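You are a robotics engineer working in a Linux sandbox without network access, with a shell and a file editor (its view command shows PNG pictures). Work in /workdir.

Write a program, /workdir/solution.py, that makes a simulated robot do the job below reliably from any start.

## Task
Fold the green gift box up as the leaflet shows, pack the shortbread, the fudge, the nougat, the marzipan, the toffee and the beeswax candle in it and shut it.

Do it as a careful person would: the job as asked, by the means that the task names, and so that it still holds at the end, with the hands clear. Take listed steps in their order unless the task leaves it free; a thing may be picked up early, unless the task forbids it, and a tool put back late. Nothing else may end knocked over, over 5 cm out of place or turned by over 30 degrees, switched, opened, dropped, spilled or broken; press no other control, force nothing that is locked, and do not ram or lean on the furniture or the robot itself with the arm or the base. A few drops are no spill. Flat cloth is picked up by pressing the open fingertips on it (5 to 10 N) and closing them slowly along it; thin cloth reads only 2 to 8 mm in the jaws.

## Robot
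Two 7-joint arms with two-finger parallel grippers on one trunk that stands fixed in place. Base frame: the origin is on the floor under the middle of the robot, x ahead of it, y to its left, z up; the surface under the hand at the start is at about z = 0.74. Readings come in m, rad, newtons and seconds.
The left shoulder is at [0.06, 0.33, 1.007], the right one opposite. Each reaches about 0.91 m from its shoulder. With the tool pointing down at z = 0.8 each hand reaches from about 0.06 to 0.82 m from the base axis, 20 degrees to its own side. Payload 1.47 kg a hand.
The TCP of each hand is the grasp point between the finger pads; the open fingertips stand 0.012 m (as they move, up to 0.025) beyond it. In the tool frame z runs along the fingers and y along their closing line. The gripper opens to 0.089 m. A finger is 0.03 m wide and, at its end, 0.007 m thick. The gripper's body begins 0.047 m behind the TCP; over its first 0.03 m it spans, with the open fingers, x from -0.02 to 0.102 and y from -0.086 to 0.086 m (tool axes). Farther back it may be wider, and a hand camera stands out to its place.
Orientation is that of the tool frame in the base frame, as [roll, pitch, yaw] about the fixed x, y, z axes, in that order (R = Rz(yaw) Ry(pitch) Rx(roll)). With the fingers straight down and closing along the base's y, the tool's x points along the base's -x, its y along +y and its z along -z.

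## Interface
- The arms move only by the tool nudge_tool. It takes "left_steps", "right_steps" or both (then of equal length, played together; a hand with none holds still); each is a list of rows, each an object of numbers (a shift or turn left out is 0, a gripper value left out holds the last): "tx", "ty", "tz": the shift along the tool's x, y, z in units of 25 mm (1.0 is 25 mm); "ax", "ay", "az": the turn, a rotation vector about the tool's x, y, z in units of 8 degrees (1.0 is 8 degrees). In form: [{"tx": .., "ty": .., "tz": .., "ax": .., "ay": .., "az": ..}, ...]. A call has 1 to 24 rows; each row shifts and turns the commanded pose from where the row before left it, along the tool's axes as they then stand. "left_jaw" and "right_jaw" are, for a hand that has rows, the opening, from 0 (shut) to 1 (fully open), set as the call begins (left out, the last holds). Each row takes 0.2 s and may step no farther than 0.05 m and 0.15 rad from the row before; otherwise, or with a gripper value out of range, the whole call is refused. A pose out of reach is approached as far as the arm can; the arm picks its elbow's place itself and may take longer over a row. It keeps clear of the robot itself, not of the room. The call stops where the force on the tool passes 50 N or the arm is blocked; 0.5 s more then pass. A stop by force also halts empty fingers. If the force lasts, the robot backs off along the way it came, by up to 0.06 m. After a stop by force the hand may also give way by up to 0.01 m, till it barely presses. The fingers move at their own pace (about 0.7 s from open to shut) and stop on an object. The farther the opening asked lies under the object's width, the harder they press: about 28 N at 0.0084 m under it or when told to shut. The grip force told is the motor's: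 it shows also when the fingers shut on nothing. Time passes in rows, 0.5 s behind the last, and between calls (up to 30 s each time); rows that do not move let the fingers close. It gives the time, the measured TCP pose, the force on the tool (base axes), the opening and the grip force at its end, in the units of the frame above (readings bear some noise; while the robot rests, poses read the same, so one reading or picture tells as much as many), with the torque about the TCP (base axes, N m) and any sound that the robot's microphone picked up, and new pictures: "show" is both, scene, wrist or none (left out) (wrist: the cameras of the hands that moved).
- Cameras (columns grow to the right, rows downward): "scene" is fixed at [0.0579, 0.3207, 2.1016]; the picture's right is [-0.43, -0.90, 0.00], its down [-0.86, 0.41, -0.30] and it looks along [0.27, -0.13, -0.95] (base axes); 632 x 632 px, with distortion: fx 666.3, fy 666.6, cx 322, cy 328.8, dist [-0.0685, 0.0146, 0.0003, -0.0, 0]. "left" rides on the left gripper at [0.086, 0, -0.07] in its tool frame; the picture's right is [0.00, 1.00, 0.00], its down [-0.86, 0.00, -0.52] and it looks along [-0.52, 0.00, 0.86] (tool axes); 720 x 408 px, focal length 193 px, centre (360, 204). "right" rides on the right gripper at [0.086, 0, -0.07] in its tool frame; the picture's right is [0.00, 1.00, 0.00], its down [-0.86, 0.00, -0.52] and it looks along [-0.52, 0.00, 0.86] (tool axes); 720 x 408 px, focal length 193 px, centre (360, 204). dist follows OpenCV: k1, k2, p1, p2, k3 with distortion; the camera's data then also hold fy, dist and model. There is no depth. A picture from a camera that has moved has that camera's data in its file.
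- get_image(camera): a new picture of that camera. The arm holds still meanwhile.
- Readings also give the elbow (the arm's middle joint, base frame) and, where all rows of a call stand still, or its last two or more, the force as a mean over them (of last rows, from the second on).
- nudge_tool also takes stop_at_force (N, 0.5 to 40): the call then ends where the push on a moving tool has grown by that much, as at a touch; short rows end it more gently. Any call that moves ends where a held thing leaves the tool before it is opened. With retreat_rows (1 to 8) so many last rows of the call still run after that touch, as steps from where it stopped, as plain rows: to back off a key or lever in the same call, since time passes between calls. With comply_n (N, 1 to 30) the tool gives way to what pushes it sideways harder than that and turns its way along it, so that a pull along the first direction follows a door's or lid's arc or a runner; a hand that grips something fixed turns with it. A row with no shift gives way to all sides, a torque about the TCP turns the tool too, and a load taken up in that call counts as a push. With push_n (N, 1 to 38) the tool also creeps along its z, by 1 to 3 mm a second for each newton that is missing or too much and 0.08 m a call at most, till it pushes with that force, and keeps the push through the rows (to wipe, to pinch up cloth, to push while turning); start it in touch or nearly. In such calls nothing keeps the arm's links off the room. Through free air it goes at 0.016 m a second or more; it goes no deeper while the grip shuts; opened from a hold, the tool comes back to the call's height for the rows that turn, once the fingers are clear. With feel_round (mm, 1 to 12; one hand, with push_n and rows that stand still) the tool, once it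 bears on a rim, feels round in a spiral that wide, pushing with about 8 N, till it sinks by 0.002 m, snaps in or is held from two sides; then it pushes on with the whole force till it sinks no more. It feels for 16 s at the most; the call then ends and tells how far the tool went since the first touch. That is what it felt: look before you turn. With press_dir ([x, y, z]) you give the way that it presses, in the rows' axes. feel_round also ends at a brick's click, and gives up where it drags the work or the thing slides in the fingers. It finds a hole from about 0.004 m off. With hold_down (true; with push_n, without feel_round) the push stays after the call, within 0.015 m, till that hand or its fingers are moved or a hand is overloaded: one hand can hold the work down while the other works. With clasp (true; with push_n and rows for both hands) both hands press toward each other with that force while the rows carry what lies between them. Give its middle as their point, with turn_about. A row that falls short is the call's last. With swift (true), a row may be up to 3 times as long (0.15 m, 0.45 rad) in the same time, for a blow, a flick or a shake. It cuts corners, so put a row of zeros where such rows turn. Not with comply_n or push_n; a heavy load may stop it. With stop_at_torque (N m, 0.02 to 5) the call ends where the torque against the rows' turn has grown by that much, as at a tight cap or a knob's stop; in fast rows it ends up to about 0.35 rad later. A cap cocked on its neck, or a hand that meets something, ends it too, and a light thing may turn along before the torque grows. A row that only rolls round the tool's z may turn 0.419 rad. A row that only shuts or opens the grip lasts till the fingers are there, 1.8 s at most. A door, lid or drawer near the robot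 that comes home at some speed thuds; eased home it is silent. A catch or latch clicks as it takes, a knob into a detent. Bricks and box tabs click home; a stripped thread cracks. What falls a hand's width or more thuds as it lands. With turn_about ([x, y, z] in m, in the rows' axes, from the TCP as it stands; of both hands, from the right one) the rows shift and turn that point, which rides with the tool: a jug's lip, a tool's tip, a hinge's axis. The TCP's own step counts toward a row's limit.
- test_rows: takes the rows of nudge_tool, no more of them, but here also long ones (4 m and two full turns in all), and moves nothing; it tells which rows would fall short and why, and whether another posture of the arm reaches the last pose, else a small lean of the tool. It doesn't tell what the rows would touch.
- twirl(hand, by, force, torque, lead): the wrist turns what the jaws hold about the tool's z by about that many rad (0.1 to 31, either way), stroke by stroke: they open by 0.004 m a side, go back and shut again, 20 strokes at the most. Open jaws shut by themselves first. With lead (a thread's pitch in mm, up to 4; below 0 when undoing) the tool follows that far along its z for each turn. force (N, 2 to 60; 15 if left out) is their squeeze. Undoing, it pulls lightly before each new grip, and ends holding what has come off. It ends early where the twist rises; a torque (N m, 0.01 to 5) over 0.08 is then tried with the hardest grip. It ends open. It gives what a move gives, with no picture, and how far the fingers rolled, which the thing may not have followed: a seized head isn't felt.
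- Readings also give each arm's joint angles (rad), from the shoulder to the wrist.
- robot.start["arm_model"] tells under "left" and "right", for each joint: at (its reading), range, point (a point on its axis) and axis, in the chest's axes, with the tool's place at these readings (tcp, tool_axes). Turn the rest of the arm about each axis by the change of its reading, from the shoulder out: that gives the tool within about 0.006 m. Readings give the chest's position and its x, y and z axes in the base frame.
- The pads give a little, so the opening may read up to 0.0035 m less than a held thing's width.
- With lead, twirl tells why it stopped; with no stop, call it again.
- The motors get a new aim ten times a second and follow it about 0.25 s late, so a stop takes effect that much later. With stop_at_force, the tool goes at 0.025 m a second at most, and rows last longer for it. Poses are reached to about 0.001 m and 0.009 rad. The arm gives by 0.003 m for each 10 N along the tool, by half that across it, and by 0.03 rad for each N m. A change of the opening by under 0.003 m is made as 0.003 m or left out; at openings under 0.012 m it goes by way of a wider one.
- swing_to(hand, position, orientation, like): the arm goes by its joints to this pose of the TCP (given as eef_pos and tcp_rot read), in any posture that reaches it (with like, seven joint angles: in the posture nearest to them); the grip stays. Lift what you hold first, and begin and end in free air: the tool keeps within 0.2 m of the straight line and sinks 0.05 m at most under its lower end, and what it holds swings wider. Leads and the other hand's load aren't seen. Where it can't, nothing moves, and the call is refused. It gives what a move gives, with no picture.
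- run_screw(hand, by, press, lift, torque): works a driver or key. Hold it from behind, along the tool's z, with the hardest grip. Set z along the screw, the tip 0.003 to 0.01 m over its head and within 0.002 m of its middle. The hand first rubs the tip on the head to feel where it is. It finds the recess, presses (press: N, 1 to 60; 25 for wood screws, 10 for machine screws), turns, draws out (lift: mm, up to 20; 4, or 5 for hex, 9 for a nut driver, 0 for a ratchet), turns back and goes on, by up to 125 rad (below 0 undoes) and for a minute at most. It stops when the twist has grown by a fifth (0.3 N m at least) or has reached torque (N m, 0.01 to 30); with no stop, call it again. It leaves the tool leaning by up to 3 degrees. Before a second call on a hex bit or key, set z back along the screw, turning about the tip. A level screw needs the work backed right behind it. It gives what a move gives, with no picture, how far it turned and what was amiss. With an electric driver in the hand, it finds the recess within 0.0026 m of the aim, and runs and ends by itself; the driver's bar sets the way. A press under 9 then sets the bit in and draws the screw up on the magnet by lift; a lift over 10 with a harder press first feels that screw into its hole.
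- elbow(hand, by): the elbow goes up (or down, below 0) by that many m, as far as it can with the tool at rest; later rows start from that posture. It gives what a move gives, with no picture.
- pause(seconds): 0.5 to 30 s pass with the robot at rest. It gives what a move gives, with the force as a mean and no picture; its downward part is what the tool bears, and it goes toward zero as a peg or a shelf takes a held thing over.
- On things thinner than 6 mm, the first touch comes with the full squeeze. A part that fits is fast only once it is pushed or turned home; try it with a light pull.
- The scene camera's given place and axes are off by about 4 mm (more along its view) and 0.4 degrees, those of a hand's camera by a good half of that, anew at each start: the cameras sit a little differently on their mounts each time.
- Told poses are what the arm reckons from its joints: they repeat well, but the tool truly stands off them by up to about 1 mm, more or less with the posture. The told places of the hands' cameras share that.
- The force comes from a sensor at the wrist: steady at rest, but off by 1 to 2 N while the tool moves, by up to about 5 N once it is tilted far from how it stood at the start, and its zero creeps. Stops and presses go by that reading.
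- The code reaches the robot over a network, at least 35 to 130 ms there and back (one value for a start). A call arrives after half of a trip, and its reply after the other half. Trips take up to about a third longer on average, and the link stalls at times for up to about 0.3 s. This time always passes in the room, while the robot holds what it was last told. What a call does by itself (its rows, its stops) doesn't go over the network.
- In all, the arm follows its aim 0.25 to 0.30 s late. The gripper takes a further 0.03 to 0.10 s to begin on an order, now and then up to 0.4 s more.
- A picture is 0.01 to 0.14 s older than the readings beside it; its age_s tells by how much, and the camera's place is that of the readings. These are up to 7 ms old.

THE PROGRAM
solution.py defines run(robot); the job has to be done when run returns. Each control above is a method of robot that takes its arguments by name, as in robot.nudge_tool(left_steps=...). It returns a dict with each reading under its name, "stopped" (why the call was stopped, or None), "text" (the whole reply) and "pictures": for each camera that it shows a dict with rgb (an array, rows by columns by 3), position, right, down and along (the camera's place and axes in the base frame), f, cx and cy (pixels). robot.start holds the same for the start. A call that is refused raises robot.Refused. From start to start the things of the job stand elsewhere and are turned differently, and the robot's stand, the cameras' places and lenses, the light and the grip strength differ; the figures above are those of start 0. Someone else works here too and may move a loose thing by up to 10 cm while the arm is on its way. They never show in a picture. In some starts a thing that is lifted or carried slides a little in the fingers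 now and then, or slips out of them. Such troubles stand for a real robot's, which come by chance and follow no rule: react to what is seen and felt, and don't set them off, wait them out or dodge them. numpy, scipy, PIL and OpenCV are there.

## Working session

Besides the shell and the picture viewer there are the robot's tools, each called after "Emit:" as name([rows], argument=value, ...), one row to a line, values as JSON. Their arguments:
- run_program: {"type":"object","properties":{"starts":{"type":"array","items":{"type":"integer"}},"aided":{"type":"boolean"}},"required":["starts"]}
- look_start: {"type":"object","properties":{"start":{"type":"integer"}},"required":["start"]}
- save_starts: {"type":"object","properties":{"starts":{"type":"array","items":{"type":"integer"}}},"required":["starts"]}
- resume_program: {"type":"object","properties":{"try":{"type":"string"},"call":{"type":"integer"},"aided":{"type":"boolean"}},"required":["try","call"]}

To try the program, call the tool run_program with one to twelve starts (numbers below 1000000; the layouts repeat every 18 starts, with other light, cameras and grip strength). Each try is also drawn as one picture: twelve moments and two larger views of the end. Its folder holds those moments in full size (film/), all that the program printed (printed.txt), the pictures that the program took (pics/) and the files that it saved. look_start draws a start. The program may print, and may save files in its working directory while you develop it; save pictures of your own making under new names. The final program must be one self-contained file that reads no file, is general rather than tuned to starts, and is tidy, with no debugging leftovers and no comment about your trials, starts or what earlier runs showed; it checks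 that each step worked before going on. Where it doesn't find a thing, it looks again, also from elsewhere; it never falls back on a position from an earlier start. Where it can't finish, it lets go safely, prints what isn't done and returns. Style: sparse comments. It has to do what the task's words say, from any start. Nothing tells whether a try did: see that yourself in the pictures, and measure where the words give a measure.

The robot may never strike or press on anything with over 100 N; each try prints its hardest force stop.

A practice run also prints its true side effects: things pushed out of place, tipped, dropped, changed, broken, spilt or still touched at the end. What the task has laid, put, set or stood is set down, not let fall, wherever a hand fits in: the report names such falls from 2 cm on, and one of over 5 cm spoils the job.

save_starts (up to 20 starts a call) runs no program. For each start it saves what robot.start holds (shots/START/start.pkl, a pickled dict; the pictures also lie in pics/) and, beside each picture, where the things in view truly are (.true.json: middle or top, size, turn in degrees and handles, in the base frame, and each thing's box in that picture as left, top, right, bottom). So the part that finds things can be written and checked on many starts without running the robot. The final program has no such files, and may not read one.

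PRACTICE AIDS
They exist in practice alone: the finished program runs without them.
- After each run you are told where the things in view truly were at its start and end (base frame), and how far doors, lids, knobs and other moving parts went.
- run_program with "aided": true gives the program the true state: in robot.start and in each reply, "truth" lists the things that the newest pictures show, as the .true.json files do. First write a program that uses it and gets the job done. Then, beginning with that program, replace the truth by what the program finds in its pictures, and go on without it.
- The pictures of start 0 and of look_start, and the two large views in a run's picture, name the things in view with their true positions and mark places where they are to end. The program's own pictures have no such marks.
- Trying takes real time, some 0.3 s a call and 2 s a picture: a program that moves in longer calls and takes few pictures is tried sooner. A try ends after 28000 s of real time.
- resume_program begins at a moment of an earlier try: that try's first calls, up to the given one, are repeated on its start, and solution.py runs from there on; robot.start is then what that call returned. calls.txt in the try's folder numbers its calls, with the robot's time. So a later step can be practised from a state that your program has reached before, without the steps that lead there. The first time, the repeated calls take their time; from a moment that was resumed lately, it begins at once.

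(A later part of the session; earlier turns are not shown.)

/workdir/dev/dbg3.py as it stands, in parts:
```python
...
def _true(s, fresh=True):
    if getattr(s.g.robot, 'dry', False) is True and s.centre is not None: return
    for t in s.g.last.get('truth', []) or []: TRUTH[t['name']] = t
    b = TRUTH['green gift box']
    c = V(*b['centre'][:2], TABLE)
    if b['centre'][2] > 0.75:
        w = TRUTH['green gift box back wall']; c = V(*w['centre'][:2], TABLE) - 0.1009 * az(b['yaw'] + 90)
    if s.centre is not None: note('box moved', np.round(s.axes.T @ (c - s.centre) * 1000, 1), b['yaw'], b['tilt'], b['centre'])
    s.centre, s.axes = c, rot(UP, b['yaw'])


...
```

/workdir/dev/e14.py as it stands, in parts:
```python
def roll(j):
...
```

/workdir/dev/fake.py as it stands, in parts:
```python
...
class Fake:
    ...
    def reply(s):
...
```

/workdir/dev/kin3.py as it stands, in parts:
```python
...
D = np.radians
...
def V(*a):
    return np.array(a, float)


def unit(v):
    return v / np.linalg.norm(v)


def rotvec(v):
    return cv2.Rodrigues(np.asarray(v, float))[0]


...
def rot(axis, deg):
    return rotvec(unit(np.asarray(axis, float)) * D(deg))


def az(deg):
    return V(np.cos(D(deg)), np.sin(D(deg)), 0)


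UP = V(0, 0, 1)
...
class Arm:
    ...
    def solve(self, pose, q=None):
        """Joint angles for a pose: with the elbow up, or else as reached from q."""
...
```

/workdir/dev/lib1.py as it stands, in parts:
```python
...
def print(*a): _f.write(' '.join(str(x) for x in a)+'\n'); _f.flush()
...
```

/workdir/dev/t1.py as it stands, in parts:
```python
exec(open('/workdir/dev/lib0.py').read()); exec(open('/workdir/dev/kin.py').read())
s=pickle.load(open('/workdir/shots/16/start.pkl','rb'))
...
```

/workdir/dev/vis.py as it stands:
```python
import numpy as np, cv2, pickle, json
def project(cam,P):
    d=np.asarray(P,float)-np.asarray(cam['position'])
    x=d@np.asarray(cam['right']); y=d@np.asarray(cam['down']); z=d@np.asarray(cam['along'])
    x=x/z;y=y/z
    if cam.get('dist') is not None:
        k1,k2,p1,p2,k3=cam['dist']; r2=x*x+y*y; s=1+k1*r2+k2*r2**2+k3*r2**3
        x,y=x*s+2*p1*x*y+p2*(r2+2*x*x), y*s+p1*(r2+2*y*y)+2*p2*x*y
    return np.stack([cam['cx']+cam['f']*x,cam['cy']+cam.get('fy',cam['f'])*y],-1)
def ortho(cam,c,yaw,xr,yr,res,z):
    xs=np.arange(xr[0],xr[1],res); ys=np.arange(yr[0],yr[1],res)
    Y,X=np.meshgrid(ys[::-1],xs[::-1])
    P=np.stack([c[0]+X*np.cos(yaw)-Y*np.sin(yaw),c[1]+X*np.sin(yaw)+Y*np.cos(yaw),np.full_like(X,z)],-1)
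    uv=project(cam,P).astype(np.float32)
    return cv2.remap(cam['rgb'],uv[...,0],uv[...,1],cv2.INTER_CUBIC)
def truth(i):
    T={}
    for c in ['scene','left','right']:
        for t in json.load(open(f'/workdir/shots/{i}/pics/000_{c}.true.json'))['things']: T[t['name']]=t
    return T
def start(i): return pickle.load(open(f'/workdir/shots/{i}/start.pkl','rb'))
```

View /workdir/pics/m.png

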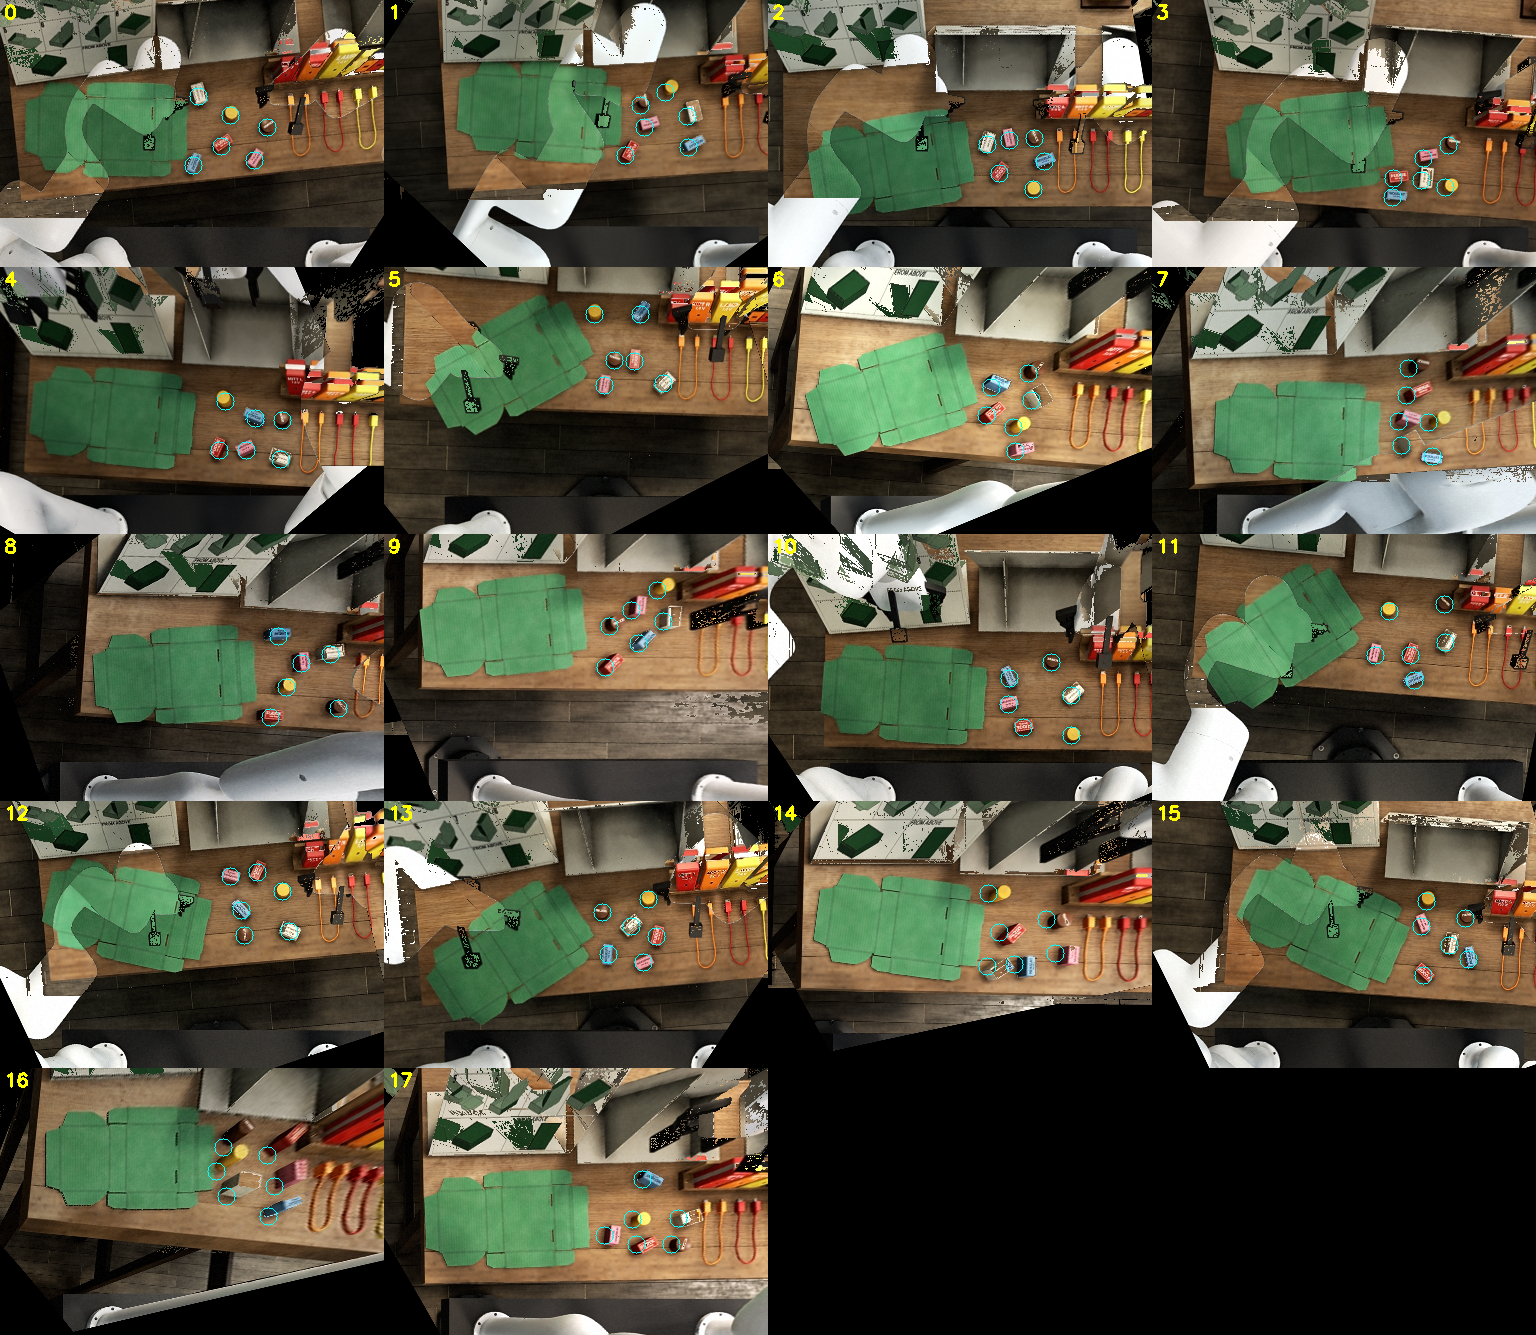

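```bash
cd /workdir && cat > /tmp/a.py <<'E'
import sys; sys.path.insert(0,'dev')
from vis import *
np.set_printoptions(precision=2,suppress=True,linewidth=220)
N=('shortbread','fudge','nougat','marzipan','toffee','beeswax candle')
def samp(cam,P):
    uv=project(cam,P); ok=(uv[:,0]>0)&(uv[:,0]<719)&(uv[:,1]>0)&(uv[:,1]<260)
    uv=np.round(uv[ok]).astype(int); return cam['rgb'][uv[:,1],uv[:,0]].astype(float)
for i in range(18):
    s=start(i); T=truth(i)
    print(i,[(c,s['pictures'][c]['rgb'].shape[:2],round(s['pictures'][c]['f']),s['pictures'][c].get('dist')) for c in('left','right')] if i<3 or s['pictures']['left'].get('dist') else '',end=' ')
    cam=s['pictures']['right']
    def pts(t,k=0.4,z=None):
        a=np.radians(t['yaw']); g=np.random.uniform(-k,k,(300,2))*t['size'][:2]
        return np.c_[t['centre'][0]+g[:,0]*np.cos(a)-g[:,1]*np.sin(a),t['centre'][1]+g[:,0]*np.sin(a)+g[:,1]*np.cos(a),np.full(300,t['foot_top_z'][1])]
    for n in ('green gift box',)+N:
        c=samp(cam,pts(T[n],0.35)); print(n[:4],np.median(c,0).astype(int) if len(c) else None,end=' ')
    print()
ims=[]
for i in (0,2,7,9,13,16):
    s=start(i)
    for c in ('left','right'):
        rgb=s['pictures'][c]['rgb']; f=cv2.GaussianBlur(rgb.astype(np.float32),(0,0),0.7)
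        a=(f[...,1]-f[...,0])/(f[...,1]+f[...,0]+30)
        e=np.zeros_like(rgb); e[...,1]=np.clip(a*1000,0,255); e[...,0]=np.clip(-a*2000,0,255); e[...,2]=(a<-0.05)*120
        ims+=[cv2.resize(rgb,None,fx=.55,fy=.55,interpolation=cv2.INTER_AREA),cv2.resize(e,None,fx=.55,fy=.55,interpolation=cv2.INTER_AREA)]
cv2.imwrite('pics/m.png',np.vstack([np.hstack(ims[k:k+4]) for k in range(0,24,4)])[...,::-1])
E
python /tmp/a.py
```

```text
0 [('left', (408, 720), 193, None), ('right', (408, 720), 193, None)] gree [ 84 148  96] shor [239 233 213] fudg [213 130 118] noug [149 187 209] marz [249 191 197] toff [156 115  86] bees [249 230 112] 
1 [('left', (408, 720), 193, None), ('right', (408, 720), 193, None)] gree [ 94 156 100] shor [246 242 235] fudg [219 142 123] noug [162 197 211] marz [237 177 182] toff [155 114  82] bees [241 204  84] 
2 [('left', (408, 720), 193, None), ('right', (408, 720), 193, None)] gree [ 89 162 109] shor [254 251 243] fudg [233 169 157] noug [160 206 232] marz [248 189 202] toff [158 115  91] bees [255 242 116] 
3  gree [ 75 135  88] shor [229 227 215] fudg [185  91  77] noug [119 158 178] marz [230 174 183] toff [145 108  84] bees [229 208  96] 
4  gree [ 89 159 105] shor [246 242 229] fudg [233 162 148] noug [159 198 215] marz [231 171 179] toff [152 106  77] bees [252 225 101] 
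5  gree [ 96 159  99] shor [255 255 244] fudg [231 133 117] noug [121 151 172] marz [252 171 168] toff [136  75  42] bees [239 186  57] 
6  gree [ 89 157  98] shor [253 254 237] fudg [222 129 110] noug [144 189 209] marz None toff [113  71  45] bees None 
7  gree [ 92 163 111] shor [255 254 250] fudg [243 180 169] noug [163 208 236] marz [254 190 203] toff [99 64 43] bees [255 250 127] 
8  gree [ 92 158 104] shor [255 255 250] fudg [215 120 100] noug [104 145 171] marz [253 179 189] toff [119  72  48] bees [255 228  99] 
9  gree [ 83 145  93] shor [252 245 231] fudg [220 146 129] noug [156 194 212] marz [237 168 174] toff [126  77  49] bees [237 198  73] 
10  gree [ 68 123  79] shor [209 204 197] fudg [186 120 110] noug [119 150 167] marz [200 146 152] toff [108  70  48] bees [211 184  77] 
11  gree [ 86 157 102] shor [254 255 249] fudg [237 162 141] noug [144 193 215] marz [234 168 176] toff [91 58 34] bees [253 227  93] 
12  gree [ 92 161 106] shor [255 255 252] fudg [218 151 131] noug [166 211 236] marz [224 148 156] toff [143  88  57] bees [255 250 126] 
13  gree [ 88 152  95] shor [255 255 245] fudg [217  77  64] noug [160 205 223] marz [255 190 194] toff [121  67  37] bees [254 219  86] 
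14  gree [ 82 144  94] shor [255 251 233] fudg [202 104  92] noug [158 197 221] marz [253 189 198] toff [153 102  73] bees [227 184  61] 
15  gree [ 92 161 105] shor [255 255 250] fudg [210 128 113] noug [169 211 237] marz [250 183 192] toff [115  77  49] bees [227 191  65] 
16  gree [ 88 157 102] shor [255 252 239] fudg [193 114  91] noug [156 197 222] marz [235 174 183] toff [91 58 35] bees [253 228  96] 
17  gree [ 99 161  98] shor [255 255 246] fudg [237 141 119] noug [136 177 198] marz [255 201 199] toff [163  96  59] bees [255 241 104] 
```

View /workdir/pics/m.png

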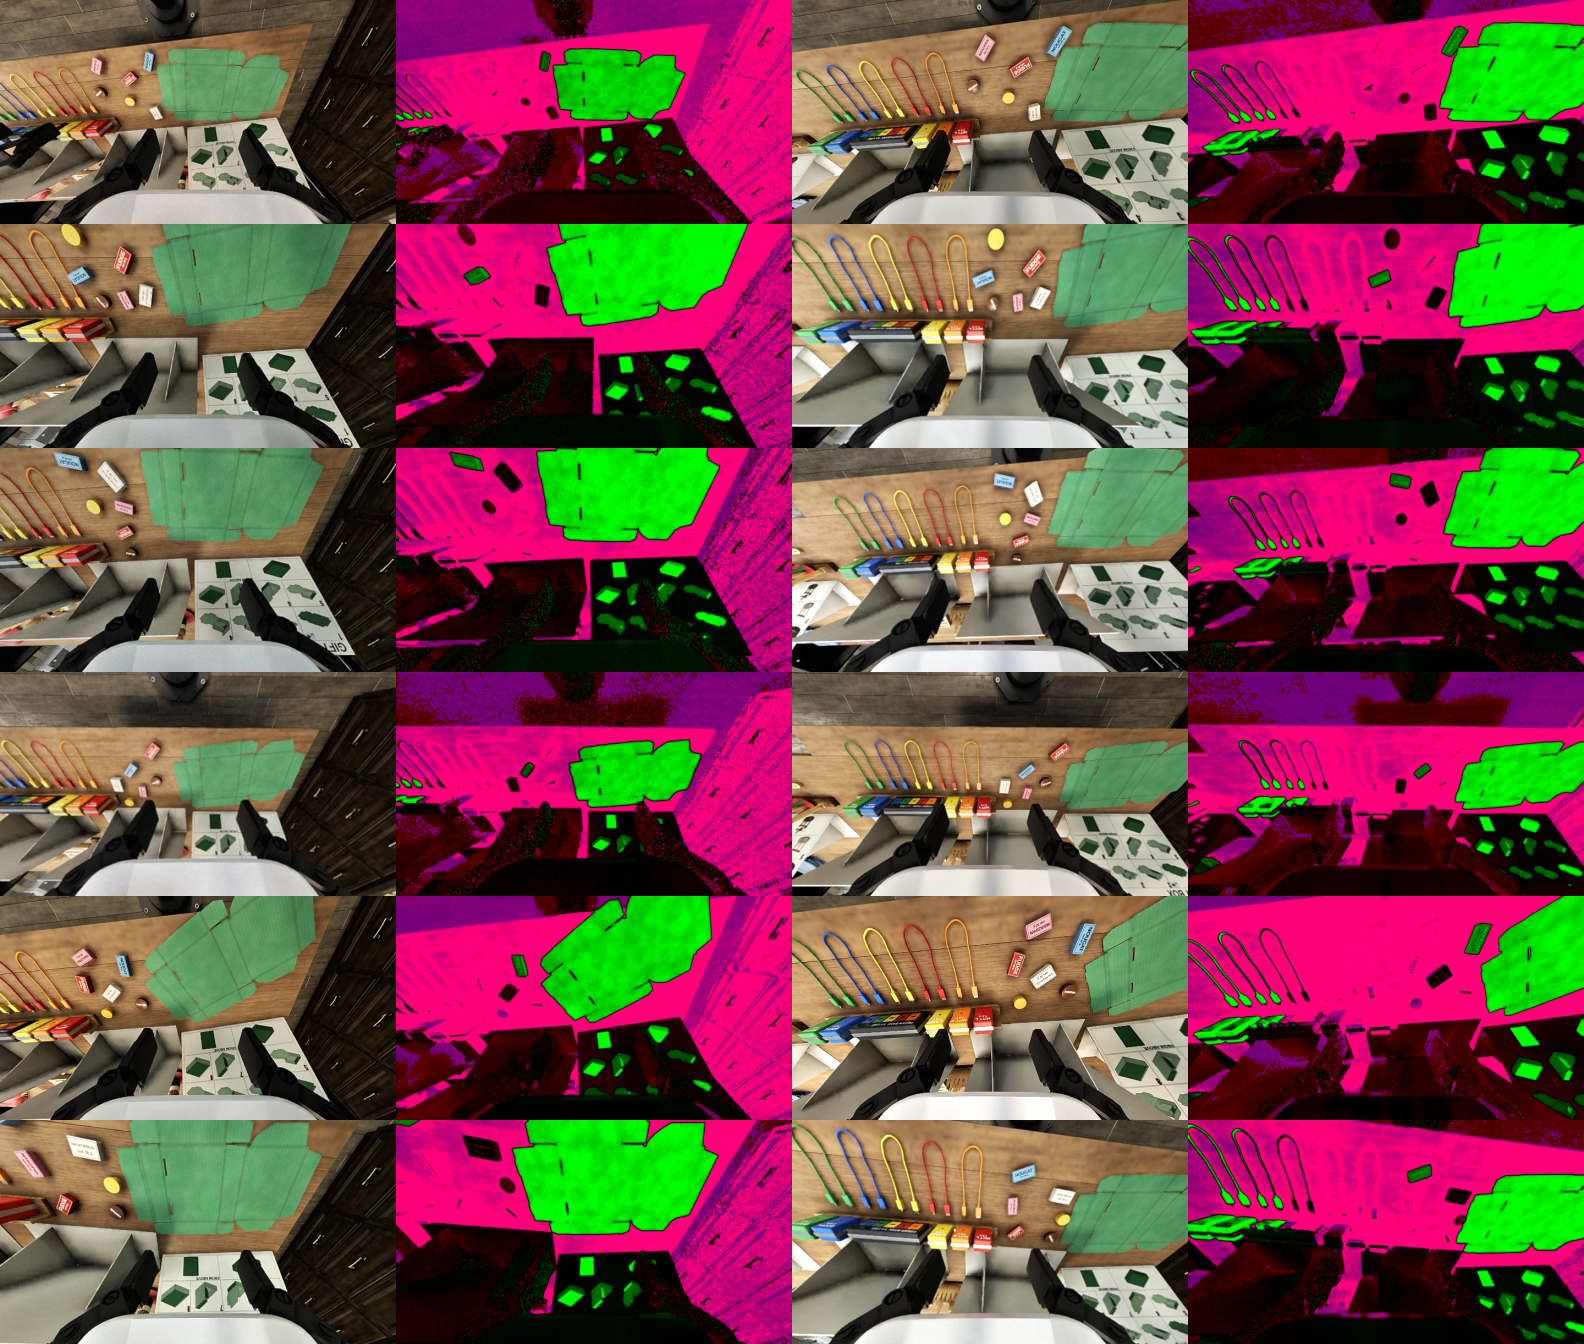

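```bash
mkdir -p /workdir/src && cd /workdir && cp dev/kin3.py src/a_kin.py && cp dev/rig3.py src/c_rig.py && cat > src/b_eyes.py <<'E'


TABLE = 0.74
CARD = 0.003
HALF_U, HALF_V = 0.0965, 0.0768


def radial(out, deg):
    return az(out) * np.cos(D(deg)) + UP * np.sin(D(deg))


def blank():
    """The flat blank's panels in the box's frame: name -> (parent, outline); the first edge is the crease."""
    band = lambda u, v0, v1, u1=None: [(-u, v0), (u, v0), (u1 or u, v1), (-(u1 or u), v1)]
    panels = {'base': (None, band(HALF_U, HALF_V, -HALF_V)),
              'front wall': ('base', band(HALF_U, -HALF_V, -0.1247)),
              'wall top': ('front wall', band(HALF_U, -0.1247, -0.1316)),
              'inner wall': ('wall top', band(0.093, -0.1316, -0.178)),
              'back wall': (None, band(HALF_U, HALF_V, 0.125)),
              'lid': ('back wall', band(0.0925, 0.125, 0.269)),
              'tuck': ('lid', band(0.088, 0.269, 0.31, 0.076))}
    for s, end in ((-1, 'near'), (1, 'far')):
        for name, parent, outline in (
                ('side', 'base', [(HALF_U, -0.0733), (HALF_U, 0.0733), (0.1455, 0.0733), (0.1455, -0.0733)]),
                ('front ear', end + ' side', [(0.0985, -0.0733), (0.1435, -0.0733), (0.1435, -0.1135), (0.1335, -0.1335), (0.0985, -0.1335)]),
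                ('back ear', end + ' side', [(0.0985, 0.0733), (0.1435, 0.0733), (0.1435, 0.11), (0.1335, 0.13), (0.0985, 0.13)]),
                ('wing', 'lid', [(0.0925, 0.131), (0.0925, 0.262), (0.1325, 0.248), (0.1325, 0.176), (0.1185, 0.154)])):
            panels[f'{end} {name}'] = parent, [(s * u, v) for u, v in outline]
    return panels


class Box:
    """The box as hinged panels. Its state is x, y, yaw and the angle of each crease (degrees)."""

    def __init__(self):
        panels = blank()
        self.names = list(panels)
        self.parent = [self.names.index(p) if p else -1 for p, _ in panels.values()]
        self.bounds = np.tile(V(0, 0, -1), (len(panels), 5, 1))
        self.crease, rim, face = [], [], []
        for k, (_, outline) in enumerate(panels.values()):
            C = np.c_[outline, np.full(len(outline), CARD / 2)]
            for e, (a, b) in enumerate(zip(C, np.roll(C, -1, 0))):
                out = unit(np.cross(b - a, UP))
                out *= np.sign(out @ (a - C.mean(0)))
                self.bounds[k, e] = out[0], out[1], -out @ a
                if e == 0:
                    self.crease.append((a, np.cross(UP, out)))
                n = round(np.linalg.norm(b - a) / 0.007)
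                rim += [(k, a + (b - a) * (i + 0.5) / n, out) for i in range(n)]
        self.panel, self.rim, self.out = (np.array(x) for x in zip(*rim))
        self.cut = ~self.inside((self.rim + 0.001 * self.out)[None]).any(0)
        self.state = np.zeros(3 + len(panels))

    def slot(self, name):
        return 3 + self.names.index(name)

    def __getitem__(self, name):
        return self.state[self.slot(name)]

    def __setitem__(self, name, angle):
        self.state[self.slot(name)] = angle

    def inside(self, P):
        return (P[..., :2] @ self.bounds[..., :2].transpose(0, 2, 1) + self.bounds[:, None, :, 2] < 0).all(-1)

    def frames(self, state):
        F = {-1: (rot(UP, state[2]), V(state[0], state[1], TABLE))}
        for k, (point, axis) in enumerate(self.crease):
            (M, t), turn = F[self.parent[k]], rotvec(axis * D(state[3 + k]))
            F[k] = M @ turn, t + M @ (point - turn @ point)
        return tuple(np.array(x)[1:] for x in zip(*F.values()))

    def place(self, frames, panel, P):
        return np.einsum('nij,nj->ni', frames[0][panel], P) + frames[1][panel]

    def outline(self, state=None):
        return self.place(self.frames(self.state if state is None else state), self.panel, self.rim)

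    def edges(self, state, view):
        """The rim points that should show as an edge from green to brown: panel, place, pixel, normal, depth."""
        M, t = frames = self.frames(state)
        eye = np.einsum('kij,ki->kj', M, view.position - t)
        level = CARD * (eye[:, 2] > CARD / 2)
        local = np.c_[self.rim[:, :2], level[self.panel]]
        P = self.place(frames, self.panel, local)
        pixel, depth = view.project(P)
        shift = lambda d: view.project(self.place(frames, self.panel, local + d))[0] - pixel
        normal = shift(0.001 * np.cross(self.out, UP))[:, ::-1] * (1, -1)
        normal *= (np.sign((normal * shift(0.001 * self.out)).sum(1)) / (np.linalg.norm(normal, axis=1) + 1e-9))[:, None]
        wide = -(shift(-0.01 * self.out) * normal).sum(1)
        thick = (shift(2 * (self.rim - local)) * normal).sum(1)
        rays = view.rays(np.vstack([pixel - 2 * normal, pixel + 2.5 * normal])) @ M
        far = (level - eye[:, 2])[:, None] / (rays[..., 2] + 1e-12)
        hit = (far > 0) & self.inside(eye[:, None] + far[..., None] * rays)
        within, beyond = np.where(hit, far, 9).min(0).reshape(2, -1)
        shows = (beyond == 9) | (self.cut & (thick > 1.8) & (beyond > depth + 0.002))
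        ok = view.sees(pixel, depth) & shows & (np.abs(within - depth) < 0.012) & (wide > 2)
        return self.panel[ok], local[ok], pixel[ok], normal[ok], depth[ok]


class View:
    """A hand camera's picture. Its tint is above 0 on green card and below 0 on wood and cut edges."""

    def __init__(self, hand, picture, mount):
        self.hand, self.picture, self.f = hand, picture, picture['f']
        self.middle = V(picture['cx'], picture['cy'])
        self.rgb = cv2.GaussianBlur(np.float32(picture['rgb']), (0, 0), 0.6)
        red, green = self.rgb[..., 0], self.rgb[..., 1]
        self.tint = (green - red) / (green + red + 20)
        self.set_mount(mount)

    def set_mount(self, mount):
        axes = Rot.from_matrix(np.array([self.picture[k] for k in ('right', 'down', 'along')]).T).as_matrix()
        self.position, self.axes = self.picture['position'] + axes @ mount[:3], axes @ rotvec(mount[3:])

    def project(self, P):
        d = (P - self.position) @ self.axes
        return self.middle + self.f * d[..., :2] / np.maximum(d[..., 2:], 0.005), d[..., 2]

    def rays(self, pixel):
        return np.c_[(pixel - self.middle) / self.f, np.ones(len(pixel))] @ self.axes.T

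    def sees(self, pixel, depth):
        return (depth > 0.02) & (pixel > 3).all(-1) & (pixel < np.array(self.tint.shape[::-1]) - 4).all(-1)

    def sample(self, image, pixel):
        pixel = np.float32(np.clip(pixel, -9, 9999))
        return cv2.remap(image, pixel[..., 0], pixel[..., 1], cv2.INTER_LINEAR)

    def at(self, image, P):
        pixel, depth = self.project(P)
        return self.sample(image, np.where(depth[..., None] > 0.02, pixel, -9))

    def find_edges(self, pixel, normal, reach):
        """How far along each normal the nearest edge from green to brown lies, and whether the place is in plain view."""
        if not len(pixel):
            return np.zeros(0), np.zeros(0, bool)
        s = np.arange(-reach - 3, reach + 4)
        T = self.sample(self.tint, pixel[:, None] + s[:, None] * normal[:, None])
        a, b = T[:, 2:-3] - 0.04, T[:, 3:-2] - 0.04
        edge = (a > 0) & (b <= 0) & (T[:, :-5] > 0.11) & (np.minimum(np.minimum(T[:, 3:-2], T[:, 4:-1]), T[:, 5:]) < -0.045)
        where = np.where(edge, s[2:-3] + a / np.maximum(a - b, 1e-6), 99)
        plain = T[:, [reach, reach + 6]]
        return where[np.arange(len(T)), np.abs(where).argmin(1)], ((plain > 0.1) | (plain < -0.06)).all(1)


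class Eyes:
    def __init__(self):
        self.box = Box()
        self.mount = {L: np.zeros(6), R: np.zeros(6)}

    def views(self, reply):
        return [View(h, p, self.mount[h]) for h, p in reply['pictures'].items() if h in self.mount]

    def agreement(self, state, views):
        """For each panel, how many edge points are seen where the state has them, and how many are missed."""
        count = np.zeros((2, len(self.box.names)))
        for view in views:
            panel, _, pixel, normal, depth = self.box.edges(state, view)
            off, plain = view.find_edges(pixel, normal, 8)
            near = np.exp(-(off / (1.3 + 0.0012 * view.f / depth)) ** 4)
            count += [np.bincount(panel, w, count.shape[1]) for w in (near, plain * (1 - near))]
        return count

    def score(self, state, views):
        return self.agreement(state, views).sum(1) @ (1, -1)

    def fit(self, start, views, spread, calibrate=False, reaches=(0.012, 0.009, 0.006, 0.004, 0.003, 0.002, 0.002)):
        """The state near start that best fits the edges seen; with calibrate, the camera mounts are fitted too."""
        box, n = self.box, len(start)
        x = np.r_[start, self.mount[L], self.mount[R]]
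        prior = np.r_[start, np.zeros(12)]
        sigma = np.r_[spread, np.tile([0.002] * 3 + [0.004] * 3, 2) * calibrate]
        free = np.flatnonzero(sigma)

        def mounted(x):
            for view in views * calibrate:
                view.set_mount(x[n:n + 6] if view.hand == L else x[n + 6:])
            return box.frames(x)

        def across(x):
            frames = mounted(x)
            return np.concatenate([(v.project(box.place(frames, e[0], e[1]))[0] * e[3]).sum(1) for v, e in zip(views, edges)])

        for reach in reaches:
            edges = [box.edges(x, view) for view in views]
            off = np.concatenate([v.find_edges(e[2], e[3], 20)[0] for v, e in zip(views, edges)])
            zoom = np.concatenate([v.f / e[4] for v, e in zip(views, edges)])
            weight = np.maximum(0, 1 - (off / (1.5 + reach * zoom)) ** 2) / (0.8 + 0.001 * zoom)
            now = across(x)
            J = np.array([across(x + 0.01 * sigma[i] * np.eye(len(x))[i]) - now for i in free]).T * 100 * weight[:, None]
            pull = (prior - x)[free] / sigma[free]
            x[free] += sigma[free] * np.linalg.solve(J.T @ J + np.eye(len(free)), J.T @ (weight * off) + pull)
            mounted(x)
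        self.mount = {L: x[n:n + 6], R: x[n + 6:]}
        return x[:n]

    def search(self, views, span, turn):
        """The box's likeliest place within span and turn of where it is thought to be."""
        box, state = self.box, self.box.state.copy()
        shape = box.place(box.frames(np.r_[0, 0, 0, state[3:]]), box.panel[::4], (box.rim - 0.005 * box.out)[::4])
        proof = [np.float32(v.tint > 0.1) - 2 * np.float32(v.tint < -0.05) for v in views]
        for step, swing in ((0.015, 5), (0.005, 1.5)):
            ticks = np.arange(-round(span / step), round(span / step) + 1) * step
            places = np.array([(state[0] + x, state[1] + y, 0) for x in ticks for y in ticks])
            yaws = state[2] + np.arange(-round(turn / swing), round(turn / swing) + 1) * swing
            scores = np.array([sum(v.at(p, places[:, None] + shape @ rot(UP, yaw).T) for v, p in zip(views, proof)).clip(-2, 1).sum(1) for yaw in yaws])
            i, k = np.unravel_index(scores.argmax(), scores.shape)
            state[:3], span, turn = (*places[k, :2], yaws[i]), 0.02, 6
        return state
E
cat > dev/lib.py <<'E'
import sys,os,glob; sys.path.insert(0,'/workdir/dev')
import numpy as np
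np.set_printoptions(precision=3,suppress=True,linewidth=220)
for _f in sorted(glob.glob('/workdir/src/[ab]*.py')): exec(compile(open(_f).read(),_f,'exec'))
from vis import start, truth
def overlay(box,state,view,S=2):
    im=cv2.resize(np.uint8(view.picture['rgb']),None,fx=S,fy=S,interpolation=cv2.INTER_CUBIC)
    panel,_,px,n,d=box.edges(state,view); off,plain=view.find_edges(px,n,8)
    for p,o,pl,dd in zip(px,off,plain,d):
        c=(0,255,255) if abs(o)<1.3+0.0012*view.f/dd else (255,0,0) if pl else (255,255,0)
        cv2.circle(im,tuple(np.round(((p+.5)*S-.5)*8).astype(int)),int(5*S+2),c,-1,cv2.LINE_AA,3)
    return im
E
cat > /tmp/a.py <<'E'
import sys; sys.path.insert(0,'dev')
from lib import *
import time
acc=0;cnt=0
for i in range(18):
    s=start(i); b=truth(i)['green gift box']; e=Eyes(); W=e.views(s); t=time.time()
    e.box.state[:3]=0.47,0.17,0
    st=e.search(W,0.24,60); t1=time.time()-t
    sp=np.r_[0.02,0.02,5,np.zeros(15)]
    s1=e.fit(st,W,sp); s2=e.fit(s1,W,sp,True)
    T=np.r_[b['centre'][:2],b['yaw']]; k=V(1000,1000,1)
    print(i,((st[:3]-T)*k).round(1),((s1[:3]-T)*k).round(1),((s2[:3]-T)*k).round(1),e.agreement(s2,W).sum(1).round(),(e.mount[L]*1000).round(1),(e.mount[R]*1000).round(1),round(t1,1),round(time.time()-t,1))
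    v,u=np.meshgrid(np.arange(-0.2,0.33,0.00035),np.arange(-0.165,0.165,0.00035))
    P=np.stack([u,v,0*u],-1)@rot(UP,s2[2]).T+V(*s2[:2],0.743)
    for w in W:
        px,d=w.project(P); m=w.sees(px,d)*(px[...,1]<200)/d**4
        acc=acc+w.at(np.float32(w.picture['rgb']),P)*m[...,None]; cnt=cnt+m
im=np.uint8(acc/cnt[...,None]).copy()
for p in e.box.rim: cv2.circle(im,(int((p[1]+0.2)/0.00035*8),int((p[0]+0.165)/0.00035*8)),8,(255,255,0),-1,cv2.LINE_AA,3)
cv2.imwrite('pics/m.png',im[...,::-1])
E
export OMP_NUM_THREADS=1; python /tmp/a.py
```

```text
0 [-5.  -2.  -0.5] [-1.5 -3.4 -0.1] [ 0.4 -0.8 -0.3] [368.  13.] [-0.7  2.3 -3.8 -3.8 -1.3 -2.4] [ 0.7  2.2 -3.8 -3.3  0.3  1.8] 0.8 0.9
1 [ 0.  -4.  -0.5] [-2.7 -3.7 -0.5] [ 1.  -1.4 -0.5] [321.  11.] [ 0.5  3.1 -0.8 -3.8  1.6 -1.1] [-0.5 -0.3 -3.7  0.8  2.6 -0.4] 0.5 0.6
2 [-3. -3.  1.] [-1.7 -3.9  0.3] [-0.2 -2.   0.2] [244.  11.] [-0.4  2.5 -2.2 -2.2  0.3 -0.9] [ 0.3  0.1 -2.2  0.1  0.  -0.4] 0.5 0.6
3 [4.  0.  0.5] [ 1.2 -2.1 -0.6] [ 3.  -1.1 -0.3] [370.  10.] [ 0.7  0.4 -2.5  0.9  0.5 -1.1] [-0.7  1.4 -0.5 -3.7 -2.1  1.5] 0.5 0.7
4 [ 2. -3.  1.] [ 2.5 -1.2  0.3] [-0.1 -1.3  0.4] [338.  15.] [ 0.2  0.8 -5.1  0.   3.5  0.1] [-0.2  1.1  1.9 -2.3 -3.9  2.5] 0.6 0.7
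5 [-1.   0.  -0.5] [ 0.5 -2.  -0. ] [ 4.5 -0.3 -0.1] [308.  10.] [-0.8  1.6 -2.2 -4.4  0.   4. ] [ 0.8  1.2 -2.5 -4.3  6.4 -0.1] 0.5 0.7
6 [-2.  -4.   0.5] [-0.5 -3.5  0.6] [ 1.3 -3.4  0.5] [290.  11.] [ 0.5  1.5 -0.6 -3.2 -1.6 -0.9] [-0.5 -0.5 -1.  -1.4  0.1 -2. ] 0.6 0.7
7 [ 1.  -1.   0.5] [-2.6 -1.1  0.2] [-1.1 -0.5  0.3] [288.  14.] [-0.6  1.3 -2.6 -1.  -0.8 -2.2] [ 0.6  0.6 -0.7 -1.9 -1.3  1.1] 0.6 0.7
8 [ 4.  -2.   0.5] [ 2.4 -2.2  0.7] [ 1.2 -1.6  0.1] [281.   9.] [-0.   2.3 -0.4 -2.5 -0.  -1.7] [ 0.  -0.6 -2.3  0.3  0.1 -1.1] 0.6 0.7
9 [ 0.  -5.   0.5] [-2.7 -6.7  0.2] [ 1.2 -2.6 -0. ] [376.  17.] [ 0.2  2.9 -3.  -7.7 -0.5 -0.6] [-0.3  0.6 -2.8  0.4  3.9  0.9] 0.5 0.6
10 [ 3.  -3.   0.5] [ 2.1  1.9 -0.1] [ 4.   0.6 -0.1] [317.  11.] [-0.3  2.6 -1.6 -2.2 -3.5 -3.7] [ 0.3  1.4 -5.   1.9  3.5  1.1] 0.5 0.6
11 [ 1.  -5.  -0.5] [ 1.6 -0.5 -0.4] [ 0.7 -1.1 -0.6] [315.  13.] [-0.9 -0.7 -0.6 -0.4 -0.8  1.6] [ 0.9  1.3 -0.4 -3.1  2.6  1.7] 0.5 0.7
12 [-2.  -8.   0.5] [-1.9 -7.2  0.2] [-0.5 -1.7  0.4] [320.  12.] [ 1.6  1.  -1.4 -1.4  3.2 -1.2] [-1.7  2.8 -4.9 -1.6  3.5  4.7] 0.6 0.7
13 [ 4.  -3.   0.5] [ 0.7 -2.9  0.3] [ 2.6 -0.3  0.1] [273.   9.] [ 1.2  1.5  0.1 -2.7  2.3  1.3] [-1.2 -0.5 -1.8 -1.6  1.8 -1.9] 0.5 0.7
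14 [3. 2. 0.] [-0.1  1.7 -0.6] [ 0.9 -0.2 -0.4] [389.  16.] [ 0.7  0.6 -3.4 -0.5 -4.8  0.4] [-0.7  0.9  0.9 -1.4 -4.6 -3.3] 0.6 0.7
15 [-2.  -4.   0.5] [-1.9 -2.6  0.4] [ 0.2 -1.5  0.3] [413.  14.] [ 0.5  0.6 -3.4 -0.9  1.5  1.9] [-0.6  1.9 -0.8 -0.5 -1.3  0.5] 0.6 0.7
16 [-1. -8.  0.] [-2.3 -5.8  0.3] [-1.  -3.8  0.3] [331.  18.] [-1.3  0.8 -1.9 -1.3  1.3  1.9] [ 1.2  1.1 -1.3 -2.   2.5  0.3] 0.5 0.7
17 [-0. -4.  0.] [-3.  -2.6  0.2] [-1.  -1.3  0.2] [324.  12.] [ 1.5  1.  -0.1 -2.4 -1.8 -1.5] [-1.6  1.9 -4.7 -3.2  3.   1.1] 0.5 0.7
```

View /workdir/pics/m.png

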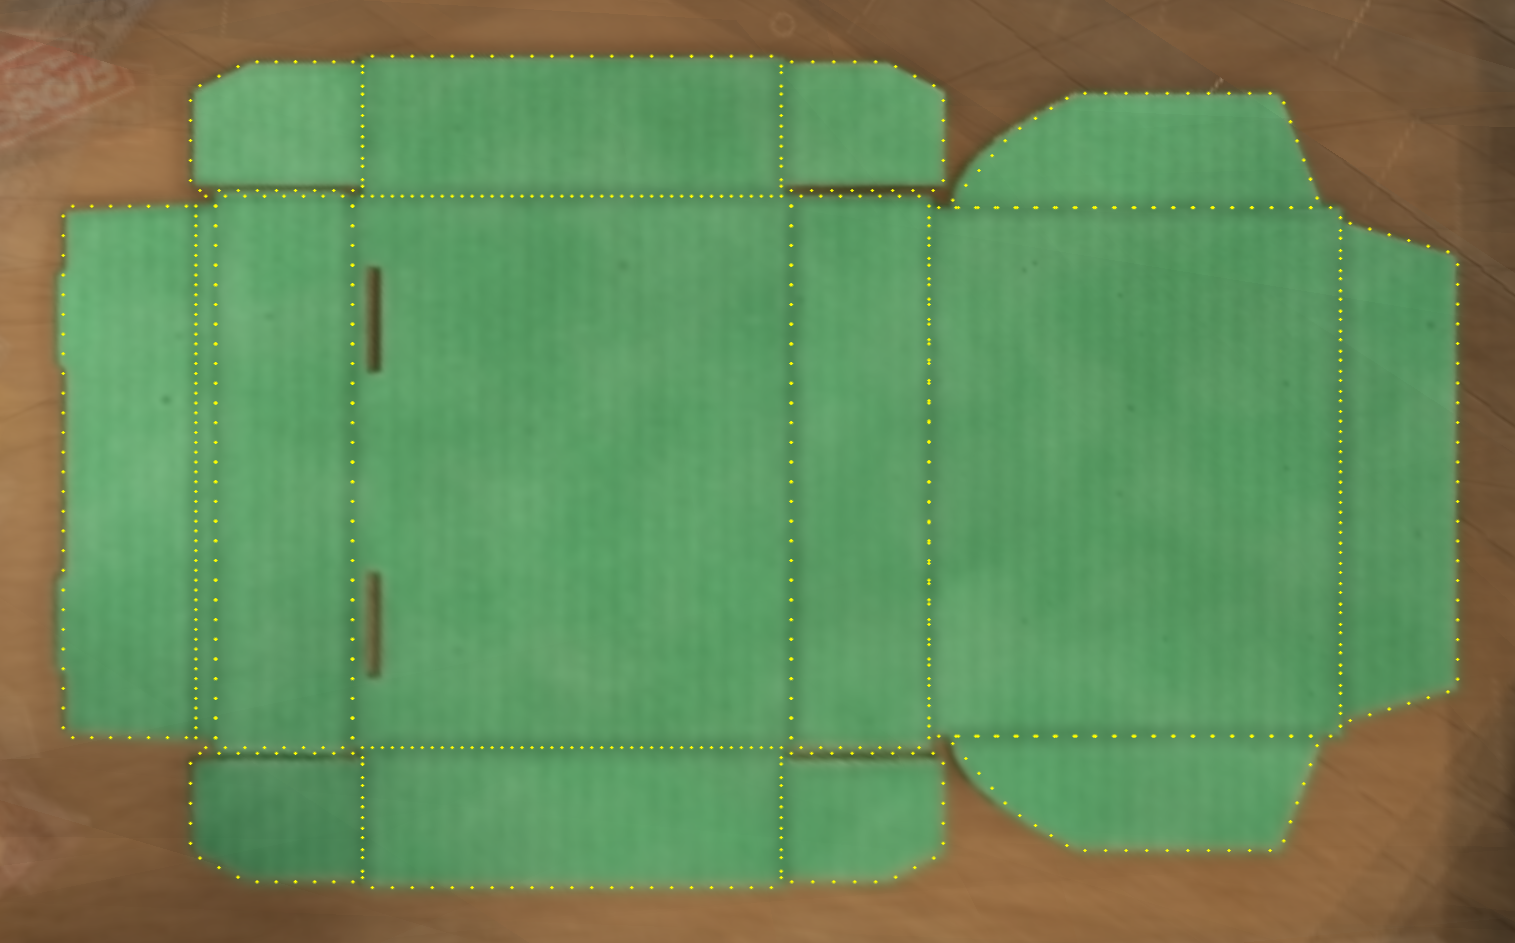

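```bash
cd /workdir && python - <<'E'
import re
s=open('src/b_eyes.py').read()
s=s.replace("self.middle = V(picture['cx'], picture['cy'])","self.middle = V(picture['cx'], picture['cy']) - 0.5")
s=s.replace("(0.1325, 0.176), (0.1185, 0.154)]","(0.1325, 0.176), (0.1205, 0.156), (0.1055, 0.139)]").replace("(len(panels), 5, 1)","(len(panels), 6, 1)")
s=s.replace("band(HALF_U, -0.1247, -0.1316)","band(0.0935, -0.1247, -0.1316)").replace("band(0.093, -0.1316, -0.178)","band(0.0935, -0.1316, -0.1785, 0.092)")
open('src/b_eyes.py','w').write(s)
E
cat > /tmp/a.py <<'E'
import sys; sys.path.insert(0,'dev')
from lib import *
O=[]
f0=View.find_edges
for bias in (0,0.25,0.5):
  View.find_edges=lambda s,*a:(lambda r:(r[0]+bias,r[1]))(f0(s,*a))
  O=[]
  for i in range(18):
    s=start(i); b=truth(i)['green gift box']; e=Eyes(); W=e.views(s)
    T=np.r_[b['centre'][:2],b['yaw']]; k=V(1000,1000,1)
    e.box.state[:3]=T
    sp=np.r_[0.02,0.02,5,np.zeros(15)]
    s1=e.fit(e.box.state,W,sp); s2=e.fit(s1,W,sp,True)
    O.append(np.r_[(s1[:3]-T)*k,(s2[:3]-T)*k,(e.mount[L]+e.mount[R])*500])
  print(bias,np.mean(O,0).round(2),'\n  ',np.std(O,0).round(2))
E
export OMP_NUM_THREADS=1; python /tmp/a.py
```

```text
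0 [ 0.32 -1.29  0.07  1.16 -0.25  0.02 -0.01  0.96 -1.6  -0.57  0.61  0.18] 
   [1.77 2.22 0.39 1.52 1.06 0.32 0.01 0.52 0.88 0.91 1.73 1.1 ]
0.25 [ 0.48 -1.24  0.06  0.67 -0.93  0.   -0.    0.61 -1.01  0.32  0.48  0.05] 
   [1.9  2.16 0.36 1.49 1.08 0.32 0.01 0.5  0.84 0.82 1.68 1.06]
0.5 [ 0.61 -1.17  0.07  0.23 -1.64 -0.02  0.    0.25 -0.41  1.14  0.29 -0.09] 
   [1.98 2.17 0.34 1.54 1.13 0.32 0.01 0.48 0.81 0.81 1.64 1.02]
```

```bash
cd /workdir && cat > /tmp/a.py <<'E'
import sys; sys.path.insert(0,'dev')
from lib import *
N=('shortbread','fudge','nougat','marzipan','toffee','beeswax candle')
cols=[]
for i in (0,2,3,5,7,10,12,13,17):
    s=start(i); T=truth(i); e=Eyes(); W={w.hand:w for w in e.views(s)}
    col=[]
    for n in N:
        y,x=np.meshgrid(np.arange(0.05,-0.05,-0.0006),np.arange(0.05,-0.05,-0.0006))
        P=np.stack([x,y,0*x],-1)+V(*T[n]['centre'][:2],T[n]['foot_top_z'][1])
        col.append(W[R].at(W[R].picture['rgb'],P))
    cols.append(np.vstack(col))
cv2.imwrite('pics/m.png',np.hstack(cols)[...,::-1])
for i in range(18):
    T=truth(i); print(i,[tuple(np.round(np.array(T[n]['size'])*1000).astype(int).tolist()) for n in N if n in T])
E
python /tmp/a.py | cut -d' ' -f2- | sort | uniq -c
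```

```text
     18 [(58, 36, 20), (56, 30, 20), (58, 26, 20), (52, 28, 19), (43, 43, 19), (38, 38, 21)]
```

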